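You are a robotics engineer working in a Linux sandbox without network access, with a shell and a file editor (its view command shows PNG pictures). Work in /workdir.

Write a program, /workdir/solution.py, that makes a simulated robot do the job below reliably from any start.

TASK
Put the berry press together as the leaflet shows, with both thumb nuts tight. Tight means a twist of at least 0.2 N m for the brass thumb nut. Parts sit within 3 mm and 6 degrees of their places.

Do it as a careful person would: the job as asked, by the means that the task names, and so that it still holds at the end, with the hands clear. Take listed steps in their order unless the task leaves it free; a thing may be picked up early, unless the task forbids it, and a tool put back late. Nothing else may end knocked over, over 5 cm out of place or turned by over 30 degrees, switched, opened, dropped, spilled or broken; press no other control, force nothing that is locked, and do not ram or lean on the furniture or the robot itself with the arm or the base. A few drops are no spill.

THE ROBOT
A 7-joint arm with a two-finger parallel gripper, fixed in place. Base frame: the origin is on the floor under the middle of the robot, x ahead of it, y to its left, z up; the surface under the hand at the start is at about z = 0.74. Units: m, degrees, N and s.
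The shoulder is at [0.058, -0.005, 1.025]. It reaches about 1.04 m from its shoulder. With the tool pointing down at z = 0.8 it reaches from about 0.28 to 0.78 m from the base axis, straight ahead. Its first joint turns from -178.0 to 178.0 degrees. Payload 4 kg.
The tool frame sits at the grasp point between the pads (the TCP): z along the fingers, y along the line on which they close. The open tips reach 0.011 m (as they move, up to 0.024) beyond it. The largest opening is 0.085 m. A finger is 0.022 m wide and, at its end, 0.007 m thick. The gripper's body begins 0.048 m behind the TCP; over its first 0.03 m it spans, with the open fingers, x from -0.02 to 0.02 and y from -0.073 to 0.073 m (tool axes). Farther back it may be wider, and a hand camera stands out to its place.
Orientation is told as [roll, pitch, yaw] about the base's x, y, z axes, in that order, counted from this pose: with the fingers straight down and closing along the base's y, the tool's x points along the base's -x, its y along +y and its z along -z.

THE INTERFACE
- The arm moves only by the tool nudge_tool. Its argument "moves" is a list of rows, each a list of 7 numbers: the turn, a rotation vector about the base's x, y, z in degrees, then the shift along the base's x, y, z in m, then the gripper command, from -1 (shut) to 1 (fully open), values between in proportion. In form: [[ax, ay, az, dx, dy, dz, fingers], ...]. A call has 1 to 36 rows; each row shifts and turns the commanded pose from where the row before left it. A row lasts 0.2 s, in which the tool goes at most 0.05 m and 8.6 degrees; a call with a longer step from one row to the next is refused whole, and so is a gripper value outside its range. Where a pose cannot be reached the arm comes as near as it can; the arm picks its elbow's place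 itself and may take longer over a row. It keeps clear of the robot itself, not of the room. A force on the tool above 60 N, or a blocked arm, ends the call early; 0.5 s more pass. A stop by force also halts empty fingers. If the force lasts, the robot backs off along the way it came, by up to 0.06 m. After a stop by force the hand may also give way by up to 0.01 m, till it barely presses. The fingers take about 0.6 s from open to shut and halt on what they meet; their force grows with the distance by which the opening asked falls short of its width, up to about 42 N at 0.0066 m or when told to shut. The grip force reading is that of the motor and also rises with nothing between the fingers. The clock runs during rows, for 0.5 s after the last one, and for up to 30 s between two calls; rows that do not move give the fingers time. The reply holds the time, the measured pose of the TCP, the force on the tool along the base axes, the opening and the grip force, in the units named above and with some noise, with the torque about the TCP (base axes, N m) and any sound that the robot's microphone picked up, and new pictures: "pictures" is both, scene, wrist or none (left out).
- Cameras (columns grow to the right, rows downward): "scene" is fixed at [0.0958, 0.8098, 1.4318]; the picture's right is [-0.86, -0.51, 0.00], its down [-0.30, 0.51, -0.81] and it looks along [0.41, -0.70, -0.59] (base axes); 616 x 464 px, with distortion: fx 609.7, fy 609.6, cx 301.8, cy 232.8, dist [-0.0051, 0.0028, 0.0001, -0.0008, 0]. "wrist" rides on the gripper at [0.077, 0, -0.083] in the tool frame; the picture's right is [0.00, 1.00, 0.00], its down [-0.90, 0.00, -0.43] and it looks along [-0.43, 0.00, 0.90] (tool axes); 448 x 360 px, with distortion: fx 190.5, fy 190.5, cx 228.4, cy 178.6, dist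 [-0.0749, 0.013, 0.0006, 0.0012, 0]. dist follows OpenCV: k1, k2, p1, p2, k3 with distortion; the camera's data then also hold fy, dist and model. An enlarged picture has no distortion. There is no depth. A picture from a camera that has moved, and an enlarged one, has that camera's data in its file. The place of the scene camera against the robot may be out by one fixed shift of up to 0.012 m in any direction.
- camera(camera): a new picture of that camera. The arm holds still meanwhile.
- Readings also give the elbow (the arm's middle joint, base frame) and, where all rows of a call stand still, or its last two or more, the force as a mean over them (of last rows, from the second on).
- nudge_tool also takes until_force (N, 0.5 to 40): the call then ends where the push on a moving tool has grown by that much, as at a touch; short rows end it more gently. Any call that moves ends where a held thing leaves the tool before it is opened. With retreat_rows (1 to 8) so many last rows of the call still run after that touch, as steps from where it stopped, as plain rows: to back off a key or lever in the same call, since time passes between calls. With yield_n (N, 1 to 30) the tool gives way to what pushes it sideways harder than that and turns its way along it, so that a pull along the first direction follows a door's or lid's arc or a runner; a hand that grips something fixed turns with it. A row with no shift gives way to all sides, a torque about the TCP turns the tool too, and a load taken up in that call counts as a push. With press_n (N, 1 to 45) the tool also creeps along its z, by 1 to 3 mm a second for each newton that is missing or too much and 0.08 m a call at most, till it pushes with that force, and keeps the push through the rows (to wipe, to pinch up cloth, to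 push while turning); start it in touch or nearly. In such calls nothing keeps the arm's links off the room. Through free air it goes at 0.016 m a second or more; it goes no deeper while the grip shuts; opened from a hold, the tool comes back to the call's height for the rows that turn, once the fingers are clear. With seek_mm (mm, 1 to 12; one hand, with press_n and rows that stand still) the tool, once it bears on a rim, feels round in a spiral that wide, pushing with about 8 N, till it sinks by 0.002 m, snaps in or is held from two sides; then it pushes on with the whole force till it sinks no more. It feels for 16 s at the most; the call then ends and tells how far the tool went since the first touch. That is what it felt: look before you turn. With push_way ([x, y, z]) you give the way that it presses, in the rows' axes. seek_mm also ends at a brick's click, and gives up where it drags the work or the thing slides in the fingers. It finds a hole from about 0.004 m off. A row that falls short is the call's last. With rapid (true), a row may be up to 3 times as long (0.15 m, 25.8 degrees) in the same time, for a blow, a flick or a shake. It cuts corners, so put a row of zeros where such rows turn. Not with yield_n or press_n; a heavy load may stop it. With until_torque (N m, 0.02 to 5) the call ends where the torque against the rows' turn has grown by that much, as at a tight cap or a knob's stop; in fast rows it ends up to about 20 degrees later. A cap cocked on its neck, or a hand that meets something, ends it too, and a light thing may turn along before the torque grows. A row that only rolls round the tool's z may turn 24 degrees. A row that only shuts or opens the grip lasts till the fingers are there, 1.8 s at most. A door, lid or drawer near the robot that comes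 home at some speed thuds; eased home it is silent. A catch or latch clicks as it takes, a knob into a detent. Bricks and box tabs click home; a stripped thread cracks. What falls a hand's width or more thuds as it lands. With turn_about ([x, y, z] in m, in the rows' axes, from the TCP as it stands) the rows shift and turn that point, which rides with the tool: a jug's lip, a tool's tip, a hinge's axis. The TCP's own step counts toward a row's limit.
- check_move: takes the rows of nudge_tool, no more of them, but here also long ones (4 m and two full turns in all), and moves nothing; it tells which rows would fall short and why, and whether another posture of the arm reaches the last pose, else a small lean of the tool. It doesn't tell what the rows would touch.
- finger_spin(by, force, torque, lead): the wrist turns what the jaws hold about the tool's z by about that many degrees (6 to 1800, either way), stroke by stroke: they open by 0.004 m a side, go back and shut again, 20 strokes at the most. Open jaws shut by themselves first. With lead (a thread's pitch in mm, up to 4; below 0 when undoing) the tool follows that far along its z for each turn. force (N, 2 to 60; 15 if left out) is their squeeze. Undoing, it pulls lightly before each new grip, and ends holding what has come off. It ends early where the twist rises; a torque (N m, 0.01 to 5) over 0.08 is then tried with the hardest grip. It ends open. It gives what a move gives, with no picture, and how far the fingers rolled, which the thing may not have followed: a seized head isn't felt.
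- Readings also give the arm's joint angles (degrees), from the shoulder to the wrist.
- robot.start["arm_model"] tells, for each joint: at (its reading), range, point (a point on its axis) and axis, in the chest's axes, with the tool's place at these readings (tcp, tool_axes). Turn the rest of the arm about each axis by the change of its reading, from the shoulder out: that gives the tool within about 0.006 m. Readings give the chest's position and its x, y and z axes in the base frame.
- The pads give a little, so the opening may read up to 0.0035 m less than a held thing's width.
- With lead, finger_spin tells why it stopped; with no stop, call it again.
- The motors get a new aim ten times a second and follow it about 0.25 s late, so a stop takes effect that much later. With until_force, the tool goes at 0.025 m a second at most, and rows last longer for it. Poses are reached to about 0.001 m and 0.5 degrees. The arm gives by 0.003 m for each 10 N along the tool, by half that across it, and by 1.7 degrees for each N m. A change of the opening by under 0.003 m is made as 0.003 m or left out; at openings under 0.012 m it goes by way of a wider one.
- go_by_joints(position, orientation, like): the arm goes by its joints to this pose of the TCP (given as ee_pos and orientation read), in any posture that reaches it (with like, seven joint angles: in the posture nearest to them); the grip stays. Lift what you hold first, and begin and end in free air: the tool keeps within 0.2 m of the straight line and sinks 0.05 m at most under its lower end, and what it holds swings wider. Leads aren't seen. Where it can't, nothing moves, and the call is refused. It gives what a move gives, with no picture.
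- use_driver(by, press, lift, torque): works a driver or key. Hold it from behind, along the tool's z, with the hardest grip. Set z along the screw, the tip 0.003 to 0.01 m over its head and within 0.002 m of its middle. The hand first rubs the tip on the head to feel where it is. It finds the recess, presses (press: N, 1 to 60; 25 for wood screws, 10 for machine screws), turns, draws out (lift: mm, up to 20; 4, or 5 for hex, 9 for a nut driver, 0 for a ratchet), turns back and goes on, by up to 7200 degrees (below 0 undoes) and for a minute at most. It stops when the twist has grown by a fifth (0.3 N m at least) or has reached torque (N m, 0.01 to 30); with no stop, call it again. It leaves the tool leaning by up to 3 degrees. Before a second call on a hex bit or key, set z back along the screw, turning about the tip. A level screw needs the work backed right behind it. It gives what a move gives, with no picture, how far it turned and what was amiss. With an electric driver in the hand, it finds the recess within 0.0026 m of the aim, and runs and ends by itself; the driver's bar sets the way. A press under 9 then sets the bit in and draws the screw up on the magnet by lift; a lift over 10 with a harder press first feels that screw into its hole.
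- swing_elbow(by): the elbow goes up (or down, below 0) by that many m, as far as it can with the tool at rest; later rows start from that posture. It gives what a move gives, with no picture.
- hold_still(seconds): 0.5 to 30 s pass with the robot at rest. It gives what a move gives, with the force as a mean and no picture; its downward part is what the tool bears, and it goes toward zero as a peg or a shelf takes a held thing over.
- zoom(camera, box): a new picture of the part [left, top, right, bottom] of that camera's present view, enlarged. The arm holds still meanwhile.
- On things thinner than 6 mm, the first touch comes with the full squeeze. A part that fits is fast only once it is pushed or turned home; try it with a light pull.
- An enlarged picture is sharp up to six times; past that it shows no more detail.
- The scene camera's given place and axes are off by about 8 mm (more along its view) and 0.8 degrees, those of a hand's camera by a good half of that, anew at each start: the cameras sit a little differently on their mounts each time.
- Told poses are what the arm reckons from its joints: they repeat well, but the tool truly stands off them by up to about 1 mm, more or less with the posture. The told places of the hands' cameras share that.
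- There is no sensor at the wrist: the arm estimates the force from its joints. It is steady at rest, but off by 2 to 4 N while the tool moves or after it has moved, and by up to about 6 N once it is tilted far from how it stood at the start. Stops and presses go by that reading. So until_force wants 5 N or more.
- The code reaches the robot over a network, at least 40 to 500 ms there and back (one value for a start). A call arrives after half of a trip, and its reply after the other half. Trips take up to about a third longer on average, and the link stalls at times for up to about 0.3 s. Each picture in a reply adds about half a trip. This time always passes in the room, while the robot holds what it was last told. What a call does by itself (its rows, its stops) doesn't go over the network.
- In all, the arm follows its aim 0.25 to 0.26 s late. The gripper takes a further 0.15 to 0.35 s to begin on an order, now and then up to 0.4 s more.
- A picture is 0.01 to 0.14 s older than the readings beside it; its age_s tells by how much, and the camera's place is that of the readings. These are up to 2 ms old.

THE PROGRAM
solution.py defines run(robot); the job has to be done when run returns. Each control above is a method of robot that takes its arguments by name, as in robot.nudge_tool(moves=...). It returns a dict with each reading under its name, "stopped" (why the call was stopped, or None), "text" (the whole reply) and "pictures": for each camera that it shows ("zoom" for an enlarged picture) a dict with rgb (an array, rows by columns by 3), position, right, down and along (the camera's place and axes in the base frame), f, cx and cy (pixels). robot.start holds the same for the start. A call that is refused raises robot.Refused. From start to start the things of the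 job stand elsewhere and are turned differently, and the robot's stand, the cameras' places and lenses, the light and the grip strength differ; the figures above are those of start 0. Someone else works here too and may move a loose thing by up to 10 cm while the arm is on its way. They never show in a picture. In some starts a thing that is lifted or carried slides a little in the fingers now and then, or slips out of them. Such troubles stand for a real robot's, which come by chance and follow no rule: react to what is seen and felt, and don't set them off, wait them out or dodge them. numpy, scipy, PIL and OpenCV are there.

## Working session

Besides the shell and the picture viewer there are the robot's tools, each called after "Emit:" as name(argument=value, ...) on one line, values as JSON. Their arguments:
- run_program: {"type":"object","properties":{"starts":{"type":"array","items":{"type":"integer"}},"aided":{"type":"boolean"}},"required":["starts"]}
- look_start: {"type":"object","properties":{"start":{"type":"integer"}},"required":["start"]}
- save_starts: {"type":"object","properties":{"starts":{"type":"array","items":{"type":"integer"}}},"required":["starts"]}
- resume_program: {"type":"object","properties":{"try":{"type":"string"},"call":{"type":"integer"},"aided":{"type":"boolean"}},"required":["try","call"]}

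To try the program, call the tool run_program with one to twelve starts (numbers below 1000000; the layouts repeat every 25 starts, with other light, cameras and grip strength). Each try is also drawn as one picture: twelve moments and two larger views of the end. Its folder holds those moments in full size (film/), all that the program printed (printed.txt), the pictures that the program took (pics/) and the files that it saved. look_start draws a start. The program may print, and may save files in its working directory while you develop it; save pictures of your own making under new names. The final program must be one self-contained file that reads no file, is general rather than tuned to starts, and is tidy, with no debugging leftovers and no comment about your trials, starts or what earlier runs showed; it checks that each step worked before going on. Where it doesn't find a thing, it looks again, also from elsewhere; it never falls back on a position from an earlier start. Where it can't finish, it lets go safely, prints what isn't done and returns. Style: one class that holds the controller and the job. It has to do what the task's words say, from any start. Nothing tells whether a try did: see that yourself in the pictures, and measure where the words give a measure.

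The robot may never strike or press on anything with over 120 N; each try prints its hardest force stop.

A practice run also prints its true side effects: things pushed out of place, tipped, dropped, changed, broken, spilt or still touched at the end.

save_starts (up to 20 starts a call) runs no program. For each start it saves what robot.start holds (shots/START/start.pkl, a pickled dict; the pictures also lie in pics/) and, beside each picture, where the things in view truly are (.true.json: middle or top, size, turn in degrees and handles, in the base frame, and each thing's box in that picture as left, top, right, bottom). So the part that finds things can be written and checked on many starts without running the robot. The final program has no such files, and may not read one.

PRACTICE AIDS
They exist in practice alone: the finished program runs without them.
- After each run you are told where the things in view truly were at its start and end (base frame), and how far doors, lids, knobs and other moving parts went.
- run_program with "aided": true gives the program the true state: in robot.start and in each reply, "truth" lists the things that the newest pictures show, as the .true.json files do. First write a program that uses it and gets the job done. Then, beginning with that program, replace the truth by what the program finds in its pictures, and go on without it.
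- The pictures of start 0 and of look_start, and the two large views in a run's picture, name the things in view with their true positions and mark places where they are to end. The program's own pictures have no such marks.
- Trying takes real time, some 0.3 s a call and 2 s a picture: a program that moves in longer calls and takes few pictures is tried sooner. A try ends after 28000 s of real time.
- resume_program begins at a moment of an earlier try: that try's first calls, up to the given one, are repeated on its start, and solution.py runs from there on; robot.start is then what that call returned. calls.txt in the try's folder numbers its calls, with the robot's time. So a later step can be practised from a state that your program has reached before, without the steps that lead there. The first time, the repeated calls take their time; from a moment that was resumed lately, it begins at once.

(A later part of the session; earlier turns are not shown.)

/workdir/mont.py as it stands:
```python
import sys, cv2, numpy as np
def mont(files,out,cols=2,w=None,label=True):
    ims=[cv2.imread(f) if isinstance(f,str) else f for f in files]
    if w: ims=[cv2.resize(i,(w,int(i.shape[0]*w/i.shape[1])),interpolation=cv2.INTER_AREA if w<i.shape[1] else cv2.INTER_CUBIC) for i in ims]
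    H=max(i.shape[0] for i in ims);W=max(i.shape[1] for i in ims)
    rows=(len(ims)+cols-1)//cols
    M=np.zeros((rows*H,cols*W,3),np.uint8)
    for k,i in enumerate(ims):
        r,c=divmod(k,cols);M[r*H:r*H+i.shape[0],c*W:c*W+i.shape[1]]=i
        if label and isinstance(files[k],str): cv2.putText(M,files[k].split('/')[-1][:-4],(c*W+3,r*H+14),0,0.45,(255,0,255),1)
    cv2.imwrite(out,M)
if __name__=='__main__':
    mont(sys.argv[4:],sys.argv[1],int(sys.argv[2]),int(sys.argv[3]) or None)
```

Emit:
run_program(starts=[5,6,10])

```text
start 5: the program ran to its end; ended at 588 s after 285 calls; force stops 0; side effects: none; picture: runs/018_start5/film.png
truly, at the start (base frame, m): press pan middle [0.556, -0.064, 0.824], turned -177.0 degrees; oak stave middle [0.65, 0.07, 0.79], turned -31.0 degrees; oak stave middle [0.583, 0.349, 0.747], turned -49.0 degrees; oak stave middle [0.767, 0.116, 0.79], turned -167.0 degrees; oak stave middle [0.466, 0.129, 0.79], turned 11.0 degrees; oak stave middle [0.46, 0.297, 0.79], turned 109.0 degrees; oak stave middle [0.437, 0.197, 0.79], turned 157.0 degrees; oak stave middle [0.725, -0.013, 0.79], turned -130.0 degrees; oak stave middle [0.63, 0.113, 0.79], turned 151.0 degrees; steel hoop middle [0.423, -0.374, 0.748], turned 170.0 degrees; wooden plunger middle [0.698, 0.224, 0.791], turned 99.0 degrees; crossbar middle [0.709, -0.345, 0.769], turned 8.0 degrees; brass thumb nut middle [0.711, -0.261, 0.747], turned -4.0 degrees; brass thumb nut middle [0.625, -0.435, 0.747], turned -69.0 degrees
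truly, at the end (base frame, m): press pan middle [0.556, -0.064, 0.824], turned -177.0 degrees; oak stave middle [0.504, -0.077, 0.804], turned -86.0 degrees; oak stave middle [0.517, -0.039, 0.804], turned -132.0 degrees; oak stave middle [0.554, -0.021, 0.804], turned -177.0 degrees; oak stave middle [0.592, -0.034, 0.804], turned -42.0 degrees; oak stave middle [0.522, -0.113, 0.804], turned -42.0 degrees; oak stave middle [0.56, -0.127, 0.804], turned -177.0 degrees; oak stave middle [0.61, -0.07, 0.804], turned -87.0 degrees; oak stave middle [0.596, -0.109, 0.804], turned -132.0 degrees; steel hoop middle [0.557, -0.073, 0.844], turned -177.0 degrees; wooden plunger middle [0.556, -0.074, 0.829], turned 76.0 degrees; crossbar middle [0.557, -0.074, 0.915], turned 3.0 degrees; brass thumb nut middle [0.711, -0.261, 0.747], turned -4.0 degrees; brass thumb nut middle [0.625, -0.435, 0.747], turned -69.0 degrees; stave stand middle [0.55, 0.179, 0.752], turned -90.0 degrees
[122] Setback: the stave slipped out of the fingers.
[285] done (partial)
[285] sim 588s real 413s cpu 65s

start 6: the program ran to its end; ended at 385 s after 219 calls; force stops 0; side effects: none; picture: runs/018_start6/film.png
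truly, at the start (base frame, m): press pan middle [0.589, -0.08, 0.824], turned 8.0 degrees; oak stave middle [0.611, 0.314, 0.79], turned 57.0 degrees; oak stave middle [0.479, 0.245, 0.79], turned -137.0 degrees; oak stave middle [0.426, 0.283, 0.79], turned -33.0 degrees; oak stave middle [0.538, 0.3, 0.79], turned 173.0 degrees; oak stave middle [0.695, 0.084, 0.79], turned -7.0 degrees; oak stave middle [0.481, 0.13, 0.79], turned -136.0 degrees; oak stave middle [0.428, 0.127, 0.79], turned -147.0 degrees; oak stave middle [0.436, -0.003, 0.79], turned -123.0 degrees; steel hoop middle [0.458, -0.312, 0.748], turned -135.0 degrees; wooden plunger middle [0.716, 0.161, 0.791], turned 80.0 degrees; crossbar middle [0.707, -0.47, 0.769], turned -130.0 degrees; brass thumb nut middle [0.636, -0.237, 0.747], turned 143.0 degrees; brass thumb nut middle [0.699, -0.222, 0.747], turned 73.0 degrees; stave stand middle [0.55, 0.179, 0.752], turned -90.0 degrees
truly, at the end (base frame, m): press pan middle [0.589, -0.08, 0.824], turned 8.0 degrees; oak stave middle [0.556, -0.113, 0.804], turned -37.0 degrees; oak stave middle [0.596, -0.123, 0.804], turned -172.0 degrees; oak stave middle [0.546, -0.039, 0.804], turned 54.0 degrees; oak stave middle [0.58, -0.018, 0.804], turned -172.0 degrees; oak stave middle [0.63, -0.103, 0.804], turned 53.0 degrees; oak stave middle [0.536, -0.079, 0.804], turned -82.0 degrees; oak stave middle [0.62, -0.028, 0.804], turned 143.0 degrees; oak stave middle [0.641, -0.063, 0.804], turned -82.0 degrees; steel hoop middle [0.588, -0.07, 0.844], turned -172.0 degrees; wooden plunger middle [0.588, -0.07, 0.829], turned 50.0 degrees; crossbar middle [0.588, -0.071, 0.915], turned -171.0 degrees; brass thumb nut middle [0.636, -0.237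, 0.747], turned 143.0 degrees; brass thumb nut middle [0.699, -0.222, 0.747], turned 73.0 degrees; press leaflet middle [0.908, -0.061, 0.873], turned -96.0 degrees; stave stand middle [0.55, 0.179, 0.752], turned -90.0 degrees
[219] done (partial)
[219] sim 385s real 290s cpu 38s

start 10: the program ran to its end; ended at 744 s after 385 calls; force stops 0; side effects: none; picture: runs/018_start10/film.png
truly, at the start (base frame, m): press pan middle [0.714, -0.02, 0.824], turned 5.0 degrees; oak stave middle [0.477, 0.104, 0.79], turned -86.0 degrees; oak stave middle [0.494, 0.274, 0.757], turned -134.0 degrees; oak stave middle [0.738, 0.318, 0.747], turned -118.0 degrees; oak stave middle [0.5, -0.023, 0.79], turned -93.0 degrees; oak stave middle [0.528, 0.182, 0.79], turned 115.0 degrees; oak stave middle [0.476, 0.324, 0.79], turned 168.0 degrees; oak stave middle [0.522, 0.129, 0.79], turned -125.0 degrees; oak stave middle [0.691, 0.42, 0.79], turned 131.0 degrees; steel hoop middle [0.479, -0.222, 0.748], turned 117.0 degrees; wooden plunger middle [0.759, 0.178, 0.791], turned -121.0 degrees; crossbar middle [0.714, -0.183, 0.769], turned -1.0 degrees; brass thumb nut middle [0.63, -0.267, 0.747], turned -106.0 degrees; brass thumb nut middle [0.621, -0.412, 0.747], turned 27.0 degrees
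truly, at the end (base frame, m): press pan middle [0.657, -0.026, 0.824], turned 5.0 degrees; oak stave middle [0.709, -0.011, 0.804], turned -85.0 degrees; oak stave middle [0.622, -0.057, 0.804], turned -40.0 degrees; oak stave middle [0.615, 0.018, 0.804], turned -130.0 degrees; oak stave middle [0.69, 0.025, 0.804], turned 140.0 degrees; oak stave middle [0.697, -0.05, 0.804], turned -130.0 degrees; oak stave middle [0.603, -0.022, 0.804], turned 95.0 degrees; oak stave middle [0.651, 0.036, 0.804], turned -175.0 degrees; oak stave middle [0.661, -0.069, 0.804], turned -175.0 degrees; steel hoop middle [0.656, -0.015, 0.844], turned 5.0 degrees; wooden plunger middle [0.657, -0.016, 0.829], turned -133.0 degrees; crossbar middle [0.656, -0.016, 0.915], turned 5.0 degrees; brass thumb nut middle [0.63, -0.267, 0.747], turned -106.0 degrees; brass thumb nut middle [0.621, -0.412, 0.747], turned 27.0 degrees; press leaflet middle [0.957, -0.01, 0.873], turned -87.0 degrees; stave stand middle [0.612, 0.273, 0.752], turned -89.0 degrees
[64] Setback: the stave does not go home.
[130] Setback: the stave slipped out of the fingers.
[269] Setback: the stave slipped out of the fingers.
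[385] done (partial)
[385] sim 744s real 555s cpu 125s
```

```bash
cd /workdir && awk -F'[][ ]' '$2>=38 && $2<=135' runs/018_start10/log.txt | cut -c1-330 | grep -v "  press (.*0.[5-7].$" | head -90
```

```text
[41 t=86 r=71]    press (0.0,0.3,0.2 r[0.0, -0.0, -0.2]) 0.45
[41 t=86 r=71] dragged (-57.8,-0.1,-0.0 r[-0.0, -0.0, -5.5])
[41 t=86 r=71] take stave (476.9,105.4,739.8 r[-0.0, -0.0, 94.3]) w34 tilt0 roll0 q7 -10 gap9 hold [ 0.  0. 85.]
[46 t=95 r=76]    seen (-0.1,0.4,0.3 r[0.0, -0.0, 0.2]) score 0.73 width 34.0 F 24.2
[46 t=95 r=76] insert (53.0,0.0,14.0 r[0.0, 0.0, 90.0])
[48 t=100 r=80]    load (-0.1,-1.0,-0.1 r[-0.2, 0.4, 0.1]) 0.67
[48 t=100 r=80]    press (-0.1,-0.0,0.2 r[0.0, 0.0, -0.7]) 0.41
[50 t=104 r=83]    load (0.4,0.3,0.2 r[0.2, -0.1, 0.1]) 0.60
[50 t=104 r=83]    press (0.0,-0.0,0.2 r[0.0, 0.0, -0.2]) 0.36
[51 t=105 r=84]    at (0.4,-0.4,32.1 r[-0.0, 0.2, -0.3]) F [-0.1, -1.7, -0.3]
[52 t=106 r=85]    at (0.0,0.0,27.2 r[-0.0, -0.3, 0.2]) F [-0.5, -2.0, 0.2]
[53 t=108 r=86]    at (0.6,-0.2,22.3 r[-0.0, -0.2, 0.2]) F [-1.4, -0.9, 3.1]
[55 t=109 r=87]    load (-0.0,0.2,0.1 r[0.2, 0.0, -0.2]) 0.60
[55 t=109 r=87]    press (-0.0,0.0,0.1 r[0.0, 0.0, -0.2]) 0.37
[56 t=110 r=88]    at (-0.2,0.4,30.9 r[0.3, -0.2, 0.2]) F [1.8, -1.9, -0.8]
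[57 t=110 r=88]    at (-0.0,0.0,28.5 r[-0.1, 0.2, -0.3]) F [-1.3, -0.6, -0.1]
[58 t=112 r=89]    at (0.2,-0.1,22.5 r[-0.1, 0.1, 0.2]) F [0.5, -0.2, 4.8]
[60 t=113 r=91]    load (-0.4,-0.2,0.2 r[0.1, -0.0, 0.1]) 0.57
[60 t=113 r=91]    press (0.1,-0.3,-0.2 r[0.0, 0.0, 0.1]) 0.37
[61 t=114 r=92]    at (-0.9,-0.3,31.5 r[-0.0, 0.2, -0.3]) F [-0.3, -0.5, 0.2]
[62 t=115 r=92]    at (0.4,-0.2,28.0 r[-0.4, -0.2, 0.2]) F [0.4, -1.9, 0.1]
[63 t=116 r=93]    at (0.8,-0.0,22.9 r[0.1, -0.2, 0.2]) F [-0.9, -1.1, 3.5]
[64 t=118 r=94] PRINT Setback: the stave does not go home.
[64 t=118 r=94] clear_off
[90 t=152 r=137] survey 16 lens [-4.6  3.4 -1.7] table 0.7402 pan[656, -15, 824]L0/0.63 lea[959, -8, 871]L0/0.67 sta[611, 275, 752]L0/0.63 plu[759, 181, 790]L0/0.69 cro[714, -182, 769]L0/0.64 hoo[480, -221, 748]L0/0.63 sta[691, 422, 790]L0/0.67 sta[560, -330, 790]L0/0.66 sta[500, -22, 790]L0/0.64 sta[476, 326, 790]L0/0.65 sta[73
[90 t=152 r=138] take stave (560.1,-330.5,740.0 r[0.0, -0.0, 30.3]) w34 tilt0 roll-0 q7 -26 gap9 hold [ 0.  0. 85.]
[95 t=182 r=149]    seen (-0.5,0.2,0.3 r[0.0, -0.0, -0.6]) score 0.77 width 34.0 F 24.3
[95 t=182 r=149] insert (53.0,0.0,14.0 r[0.0, -0.0, 90.0])
[97 t=188 r=153]    load (0.9,-1.2,0.4 r[-0.2, -0.5, -0.2]) 0.68
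[99 t=192 r=157]    load (0.2,-0.6,0.2 r[-0.1, 0.1, 0.1]) 0.67
[100 t=193 r=157]    at (0.2,-0.4,30.9 r[-0.1, 0.2, 0.5]) F [-1.1, -1.3, -1.5]
[101 t=194 r=158]    at (0.2,0.6,28.4 r[0.2, -0.3, -0.1]) F [-0.1, -0.5, -0.4]
[102 t=196 r=159]    at (-0.1,0.1,19.6 r[-0.1, 0.2, -0.0]) F [-0.5, -0.2, -1.6]
[103 t=197 r=160]    at (-0.3,-0.2,3.8 r[0.0, 0.2, -0.1]) F [-1.2, -1.1, -0.8]
[104 t=198 r=160]    at (-0.4,-0.4,0.0 r[0.0, 0.1, -0.0]) F [-1.9, -1.5, 5.7]
[107 t=201 r=163]    seated stave (-0.4,0.1,-0.1 r[0.0, -0.1, 0.1]) z 14.1 0.72
[107 t=201 r=164] take stave (475.9,325.9,739.8 r[0.0, -0.0, 168.8]) w34 tilt0 roll-0 q7 41 gap9 hold [ 0.  0. 85.]
[112 t=211 r=169]    seen (0.0,0.2,0.4 r[-0.0, 0.0, -1.0]) score 0.75 width 34.0 F 24.5
[112 t=211 r=169] insert (-53.0,0.0,14.0 r[0.0, 0.0, 90.0])
[114 t=218 r=173]    load (0.7,0.6,-0.2 r[-0.1, -0.3, -0.1]) 0.64
[116 t=222 r=177]    load (-0.1,-0.3,0.1 r[-0.2, 0.1, 0.1]) 0.68
[117 t=223 r=177]    at (0.0,0.5,30.9 r[0.1, 0.3, -0.1]) F [-0.8, -1.1, -0.7]
[118 t=224 r=178]    at (0.5,-0.9,28.4 r[0.1, -0.4, -0.0]) F [-1.6, -1.5, 0.4]
[119 t=225 r=179]    at (-0.0,0.1,19.6 r[-0.2, 0.0, -0.0]) F [0.0, -0.4, -0.6]
[120 t=226 r=180]    at (-0.4,-0.2,3.6 r[-0.2, 0.0, -0.1]) F [0.5, -0.8, -0.7]
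[121 t=228 r=180]    at (-0.4,-0.3,-0.4 r[-0.2, 0.0, -0.1]) F [-0.4, -1.5, 3.4]
[124 t=231 r=182]    seated stave (0.1,-0.3,-0.1 r[-0.0, 0.1, -0.2]) z 14.0 0.73
[124 t=231 r=183] take stave (522.2,130.7,739.7 r[-0.0, -0.0, 55.4]) w14 tilt0 roll0 q7 40 gap9 hold [ 0.  0. 86.]
[129 t=239 r=187]    seen (-0.4,-0.3,0.3 r[-0.0, -0.0, -0.0]) score 0.75 width 13.9 F 24.3
[129 t=239 r=187] insert (37.5,-37.5,14.0 r[0.0, 0.0, 45.0])
[130 t=239 r=189]    nudge_tool STOP stopped in row 6: the held thing left the tool;  F [-2.1, -1.1, -1.2] T [0.17, -0.31, 0.05] w 0.0 z 0.9226 
[130 t=241 r=189] PRINT Setback: the stave slipped out of the fingers.
[130 t=241 r=189] clear_off
```

```bash
cd /workdir && grep -h "take\|set_down\|now\|PRINT\|STOP\|SOUND\|SHORT\|OFF\|survey\|search" runs/018_start10/log.txt | awk -F'[][ ]' '$2>=135' | cut -c1-300;  echo; grep -h "take\|set_down\|now\|PRINT\|STOP\|SOUND\|SHORT\|OFF\|survey\|search" runs/018_start5/log.txt | awk -F'[][ ]' '$2>=110' | cut -c1-300
```

```text
[152 t=268 r=230] survey 14 lens [-4.6  3.4 -1.7] table 0.7402 pan[656, -15, 825]L0/0.60 lea[960, -8, 871]L0/0.67 sta[612, 275, 752]L0/0.64 plu[759, 180, 790]L0/0.67 cro[714, -182, 769]L0/0.64 hoo[480, -221, 748]L0/0.64 sta[691, 422, 790]L0/0.71 sta[528, 184, 790]L0/0.68 sta[500, -22, 790]L0/0.64 st
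[152 t=268 r=230] take stave (528.2,183.6,739.7 r[0.0, 0.0, 113.9]) w14 tilt0 roll0 q7 -88 gap9 hold [ 0.  0. 86.]
[169 t=326 r=260] take stave (500.4,-21.7,739.7 r[-0.0, -0.0, 87.8]) w14 tilt15 roll-0 q7 -62 gap5 hold [-9.  0. 78.]
[187 t=366 r=289] take stave (690.8,421.5,740.0 r[0.0, 0.0, 130.6]) w14 tilt8 roll-8 q7 -83 gap9 hold [ 0.  0. 80.]
[204 t=400 r=312] take stave (520.3,113.8,747.2 r[64.7, 76.0, 76.0]) w34 tilt30 roll0 q7 -3 gap9 hold [ 0. 22. 53.]
[205 t=400 r=314]    SHORT ['out of reach, approached as far as the arm can: row 8 (row 8: joint 6 at its end (1 is at the shoulder); short by 0.004 m and 1.0 degrees)']
[205 t=403 r=314]    OFF (-64.8,34.8,-133.6 r[1.3, 6.6, 0.3]) [7.7, 61.8, -6.2, 24.7, 3.5, 117.0, -2.3]
[209 t=414 r=319] set_down (495.4,113.5,740.2 r[0.0, 0.0, 30.0])
[216 t=425 r=326]    now (0.6,0.2,-0.2 r[0.1, 0.0, 0.1]) 0.76
[216 t=425 r=326] take stave (495.8,114.0,740.0 r[0.1, 0.0, 30.1]) w14 tilt0 roll-0 q7 16 gap9 hold [ 0.  0. 80.]
[233 t=455 r=347] take stave (541.9,259.9,756.8 r[-14.1, -89.2, -14.1]) w14 tilt45 roll-0 q7 -159 gap9 hold [13.  0. 85.]
[238 t=465 r=352] set_down (489.5,274.8,740.2 r[0.0, 0.0, 90.0])
[246 t=480 r=363]    now (1.6,-0.7,-0.4 r[0.0, -0.0, 0.2]) 0.72
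[246 t=480 r=363] take stave (490.2,276.5,739.9 r[0.0, 0.0, 90.2]) w14 tilt0 roll-0 q7 58 gap9 hold [ 0.  0. 86.]
[247 t=480 r=364]    SHORT ['out of reach, approached as far as the arm can: row 3 (row 3: joint 6 at its end (1 is at the shoulder); short by 0.005 m and 1.0 degrees)']
[247 t=482 r=364]    OFF (51.8,0.3,-70.4 r[0.4, -45.1, 0.3]) [59.2, 67.0, 35.7, 29.3, 3.3, 117.8, 55.9]
[263 t=511 r=385] take stave (692.6,343.5,747.0 r[80.1, 48.8, 48.8]) w34 tilt15 roll-0 q7 -61 gap9 hold [ 0. 21. 66.]
[268 t=520 r=390] set_down (441.4,149.2,747.2 r[87.8, 23.5, 23.5])
[269 t=520 r=391]    nudge_tool STOP stopped in row 4: the held thing left the tool;  F [-1.0, -1.1, -0.1] T [0.35, -0.06, 0.16] w 0.0 z 0.8175 
[269 t=522 r=391] PRINT Setback: the stave slipped out of the fingers.
[292 t=554 r=431] survey 9 lens [-4.6  3.4 -1.7] table 0.7402 pan[656, -15, 825]L0/0.59 lea[959, -8, 872]L0/0.69 sta[611, 275, 752]L0/0.63 plu[759, 180, 790]L0/0.67 cro[714, -182, 769]L0/0.64 hoo[480, -221, 748]L0/0.64 sta[741, 313, 747]L90/0.65 nut[622, -411, 747]L0/0.66 nut[631, -266, 747]L0/0.65
[292 t=554 r=432] take stave (696.8,336.8,747.4 r[80.3, 48.3, 48.4]) w34 tilt15 roll-0 q7 -60 gap9 hold [ 0. 21. 66.]
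[297 t=592 r=446] set_down (441.4,149.2,747.2 r[87.8, 23.5, 23.5])
[304 t=604 r=455]    now (1.4,0.3,-0.3 r[-0.0, -0.3, -0.0]) 0.73
[304 t=604 r=456] take stave (442.5,150.3,747.5 r[87.8, 23.2, 23.2]) w34 tilt30 roll-0 q7 146 gap9 hold [ 0. 25. 54.]
[309 t=617 r=462] set_down (481.2,158.4,740.2 r[0.0, 0.0, 0.0])
[316 t=627 r=469]    now (-0.4,0.4,-0.8 r[-0.0, 0.0, 0.9]) 0.74
[316 t=627 r=470] take stave (480.8,158.8,739.4 r[-0.0, 0.0, 0.9]) w14 tilt0 roll0 q7 -20 gap9 hold [ 0.  0. 86.]
[333 t=657 r=490] take hoop (480.2,-220.8,739.8 r[0.0, -0.0, 116.8]) w12 tilt0 roll-0 q7 62 gap9 hold [ 0. 72. 27.]
[350 t=685 r=512] take plunger (759.4,180.5,739.9 r[0.0, -0.0, 17.1]) w23 tilt15 roll-0 q7 3 gap9 hold [-2.  0. 96.]
[367 t=714 r=532] take crossbar (714.4,-181.9,739.9 r[-0.0, 0.0, -0.5]) w25 tilt0 roll0 q7 15 gap9 hold [ 0.  0. 27.]
[385 t=744 r=555] PRINT done (partial)
[385 t=744 r=555] PRINT sim 744s real 555s cpu 125s

[116 t=229 r=167] take stave (459.5,297.9,739.7 r[0.0, 0.0, 108.1]) w14 tilt0 roll-0 q7 71 gap9 hold [ 0.  0. 80.]
[122 t=240 r=175]    nudge_tool STOP stopped in row 15: the held thing left the tool; F [0.2, 1.1, -0.1] T [-0.01, 0.13, -0.21] w 0.0 z 0.8689 
[122 t=244 r=175] PRINT Setback: the stave slipped out of the fingers.
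[144 t=277 r=216] survey 11 lens [ 0.3 -1.6  5.5] table 0.7397 pan[556, -73, 824]L0/0.53 lea[929, -7, 872]L0/0.67 sta[549, 180, 752]L0/0.55 plu[697, 225, 790]L0/0.64 cro[709, -344, 769]L0/0.59 hoo[423, -373, 748]L0/0.59 sta[631, 125, 757]L90/0.61 sta[582, 349, 747]L90/0.57 sta[766, 117, 790]L0/0.59 
[144 t=277 r=216] take stave (766.3,117.0,739.6 r[-0.0, -0.0, 14.0]) w14 tilt15 roll0 q7 6 gap9 hold [-2.  0. 80.]
[161 t=334 r=247] take stave (616.8,77.6,756.7 r[-56.6, 76.5, 56.6]) w14 tilt30 roll-0 q7 -137 gap5 hold [-13.   0.  63.]
[166 t=347 r=252] set_down (456.1,140.0,739.7 r[-0.0, -0.0, -90.0])
[174 t=363 r=264]    now (-0.6,0.9,0.1 r[-0.1, 0.0, 1.5]) 0.72
[174 t=363 r=264] take stave (457.0,140.5,739.9 r[-0.1, 0.1, -88.5]) w14 tilt0 roll-0 q7 72 gap9 hold [ 0.  0. 86.]
[191 t=397 r=286] take stave (544.2,316.4,747.0 r[44.7, 98.3, 98.3]) w34 tilt0 roll-0 q7 7 gap9 hold [ 0. 21. 72.]
[196 t=408 r=292] set_down (684.8,131.9,746.7 r[90.0, 0.0, 0.0])
[204 t=425 r=303]    now (0.7,0.5,-0.4 r[0.0, -0.2, -0.0]) 0.68
[204 t=425 r=304] take stave (685.4,132.2,747.2 r[90.0, -0.1, -0.1]) w34 tilt30 roll-0 q7 116 gap9 hold [ 0. 22. 69.]
[209 t=439 r=310] set_down (439.4,90.8,739.7 r[0.0, 0.0, 0.0])
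[216 t=452 r=319]    now (1.2,0.2,0.5 r[-0.0, 0.1, 0.4]) 0.72
[216 t=452 r=319] take stave (440.5,91.0,740.2 r[-0.0, 0.1, 0.4]) w14 tilt0 roll0 q7 -13 gap9 hold [ 0.  0. 86.]
[233 t=486 r=341] take hoop (423.2,-373.2,739.6 r[0.0, -0.0, 170.5]) w12 tilt0 roll0 q7 -61 gap9 hold [  0. -72.  27.]
[250 t=520 r=365] take plunger (697.2,224.9,739.6 r[0.0, 0.0, 10.0]) w23 tilt0 roll-0 q7 -9 gap9 hold [ 0.  0. 96.]
[267 t=553 r=390] take crossbar (708.6,-343.9,739.7 r[0.0, 0.0, 7.7]) w25 tilt15 roll-0 q7 46 gap9 hold [-6.  0. 29.]
[285 t=588 r=413] PRINT done (partial)
[285 t=588 r=413] PRINT sim 588s real 413s cpu 65s
```

```bash
cd /workdir && for r in runs/016_start? runs/017* runs/018*; do echo $r $(grep -h "  press " $r/log.txt | awk '{print $NF}' | sort -n | head -14 | tr '\n' ' '); done; sed -n 1,6p runs/018_start10/log.txt | cut -c1-150; for r in runs/018*; do echo $r $(grep -h "  load " $r/log.txt | awk '{print $NF}' | sort -n | head -6 | tr '\n' ' ') / $(grep -h "  seen " $r/log.txt | awk '{print $(NF-4)}' | sort -n | head -6 | tr '\n' ' '); grep "seated [hpc]" $r/log.txt | cut -c1-120; grep -A6 "take hoop" $r/log.txt | grep load | cut -c1-100; done
```

```text
runs/016_start1 0.47 0.48 0.49 0.49 0.53 0.58 0.60 0.60 0.60 0.60 0.61 0.61 0.61 0.62
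runs/016_start2 0.49 0.49 0.51 0.52 0.53 0.53 0.54 0.55 0.57 0.57 0.61 0.61 0.61 0.62
runs/016_start3 0.56 0.56 0.58 0.59 0.59 0.59 0.60 0.60 0.60 0.60 0.60 0.61 0.62 0.62
runs/017_start1 0.53 0.56 0.56 0.58 0.58 0.58 0.59 0.59 0.60 0.62 0.62
runs/018_start10 0.36 0.37 0.37 0.41 0.45 0.61 0.64 0.65 0.66 0.66 0.66 0.67 0.67 0.67
runs/018_start5 0.49 0.50 0.54 0.55 0.56 0.58 0.62 0.62 0.62 0.63 0.63 0.64 0.64 0.64
runs/018_start6 0.57 0.58 0.62 0.62 0.63 0.65 0.65 0.66 0.66 0.66 0.66 0.66 0.66 0.66
[31 t=48 r=53] survey 16 lens [-4.6  3.4 -1.7] table 0.7402 pan[714, -9, 825]L0/0.52 lea[959, -8, 871]L0/0.67 sta[611, 275, 753]L0/0.63 plu[759, 181, 
[34 t=74 r=63]    press (-0.0,-0.3,0.0 r[-0.0, -0.0, -0.1]) 0.65
[37 t=82 r=68]    OFF (0.3,-7.3,1.5 r[0.7, -0.2, 0.0]) [-18.4, 38.1, -25.3, 88.9, 18.1, 56.4, -96.8]
[41 t=86 r=71]    press (0.0,0.3,0.2 r[0.0, -0.0, -0.2]) 0.45
[41 t=86 r=71] dragged (-57.8,-0.1,-0.0 r[-0.0, -0.0, -5.5])
[41 t=86 r=71] take stave (476.9,105.4,739.8 r[-0.0, -0.0, 94.3]) w34 tilt0 roll0 q7 -10 gap9 hold [ 0.  0. 85.]
runs/018_start10 0.57 0.60 0.60 0.62 0.64 0.65 / 0.62 0.63 0.68 0.70 0.70 0.71
[350 t=685 r=511]    seated hoop (-0.2,0.5,-0.3 r[0.4, 0.1, -0.1]) z 95.8 0.72
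[367 t=714 r=532]    seated plunger (0.5,-0.6,-0.9 r[-0.0, 0.2, 0.7]) z 37.3 0.71
[384 t=742 r=555]    seated crossbar (-0.6,-0.1,0.1 r[0.1, 0.3, -0.1]) z 146.0 0.65
[340 t=674 r=501]    load (-0.6,0.3,0.2 r[0.2, 0.3, -0.1]) 0.71
[342 t=676 r=503]    load (-0.4,0.1,0.1 r[-0.1, 0.0, 0.1]) 0.71
runs/018_start5 0.56 0.56 0.58 0.59 0.60 0.60 / 0.60 0.64 0.64 0.66 0.69 0.71
[250 t=520 r=364]    seated hoop (0.6,0.7,-0.3 r[0.3, 0.2, 0.1]) z 96.0 0.74
[267 t=553 r=390]    seated plunger (-0.8,0.1,0.8 r[0.0, 0.1, 0.1]) z 38.5 0.69
[284 t=586 r=413]    seated crossbar (0.1,-0.3,0.1 r[0.2, 0.2, 0.1]) z 146.2 0.61
[240 t=506 r=354]    load (-0.2,0.3,0.0 r[0.1, -0.1, 0.2]) 0.70
[242 t=509 r=356]    load (0.2,0.1,0.3 r[-0.0, -0.0, -0.1]) 0.71
runs/018_start6 0.45 0.46 0.62 0.63 0.64 0.64 / 0.64 0.66 0.69 0.70 0.72 0.73
[184 t=323 r=243]    seated hoop (0.2,1.0,-0.1 r[0.5, 0.1, -0.2]) z 95.8 0.74
[201 t=354 r=265]    seated plunger (-0.5,0.5,0.4 r[0.0, 0.0, 0.0]) z 38.2 0.70
[218 t=383 r=289]    seated crossbar (-0.3,0.1,0.1 r[0.2, 0.2, 0.3]) z 146.0 0.62
[174 t=312 r=234]    load (0.3,1.3,-0.6 r[0.4, 0.1, 0.1]) 0.72
[176 t=314 r=236]    load (-0.1,-0.6,0.1 r[-0.0, 0.1, -0.0]) 0.72
```

```bash
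cd /workdir && grep -B4 -A9 "load.*0\.45" runs/018_start6/log.txt | cut -c1-140; n=$(grep "load.*0\.45" runs/018_start6/log.txt | sed 's/\[\([0-9]*\) .*/\1/'); python mont.py /tmp/m.jpg 2 800 runs/018_start6/o${n}_seat.jpg runs/018_start6/film/$(ls runs/018_start6/film | head -1)
```

```text
[201 t=354 r=265]    seated plunger (-0.5,0.5,0.4 r[0.0, 0.0, 0.0]) z 38.2 0.70
[201 t=354 r=266] take crossbar (709.0,-468.6,739.6 r[0.0, 0.0, 50.1]) w25 tilt15 roll15 q7 85 gap9 hold [ 0.  0. 34.]
[206 t=363 r=271]    seen (-0.6,0.7,0.3 r[0.0, -0.0, -0.1]) score 0.64 width 26.2 F 22.5
[206 t=363 r=271] insert (0.0,0.0,146.0 r[0.0, 0.0, 0.0])
[208 t=372 r=277]    load (0.3,0.9,1.9 r[0.2, 0.7, -0.1]) 0.45
[208 t=372 r=277]    press (0.8,0.4,-0.4 r[0.0, 0.0, -0.0]) 0.57
[210 t=374 r=279]    load (-0.2,0.2,0.5 r[-0.1, -0.2, -0.3]) 0.46
[210 t=374 r=279]    press (-0.2,-0.1,-0.1 r[0.0, 0.0, -0.0]) 0.58
[211 t=375 r=279]    at (-0.2,-0.3,30.7 r[-0.0, -0.2, 0.2]) F [-0.7, -0.3, -3.7]
[212 t=376 r=280]    at (0.1,-0.0,26.4 r[0.3, 0.2, -0.3]) F [-1.4, 0.1, -3.4]
[213 t=377 r=281]    at (-0.2,-0.6,20.1 r[-0.1, -0.5, 0.1]) F [-0.7, 0.6, -1.9]
[214 t=378 r=283]    at (-0.5,-0.0,4.4 r[-0.1, 0.1, 0.2]) F [-0.5, 0.0, -1.2]
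[215 t=380 r=285]    at (-0.3,0.2,1.0 r[-0.2, 0.1, 0.1]) F [-1.3, 0.2, 3.9]
[218 t=383 r=289]    press (-0.1,-0.2,0.1 r[0.0, 0.0, -0.0]) 0.63
```

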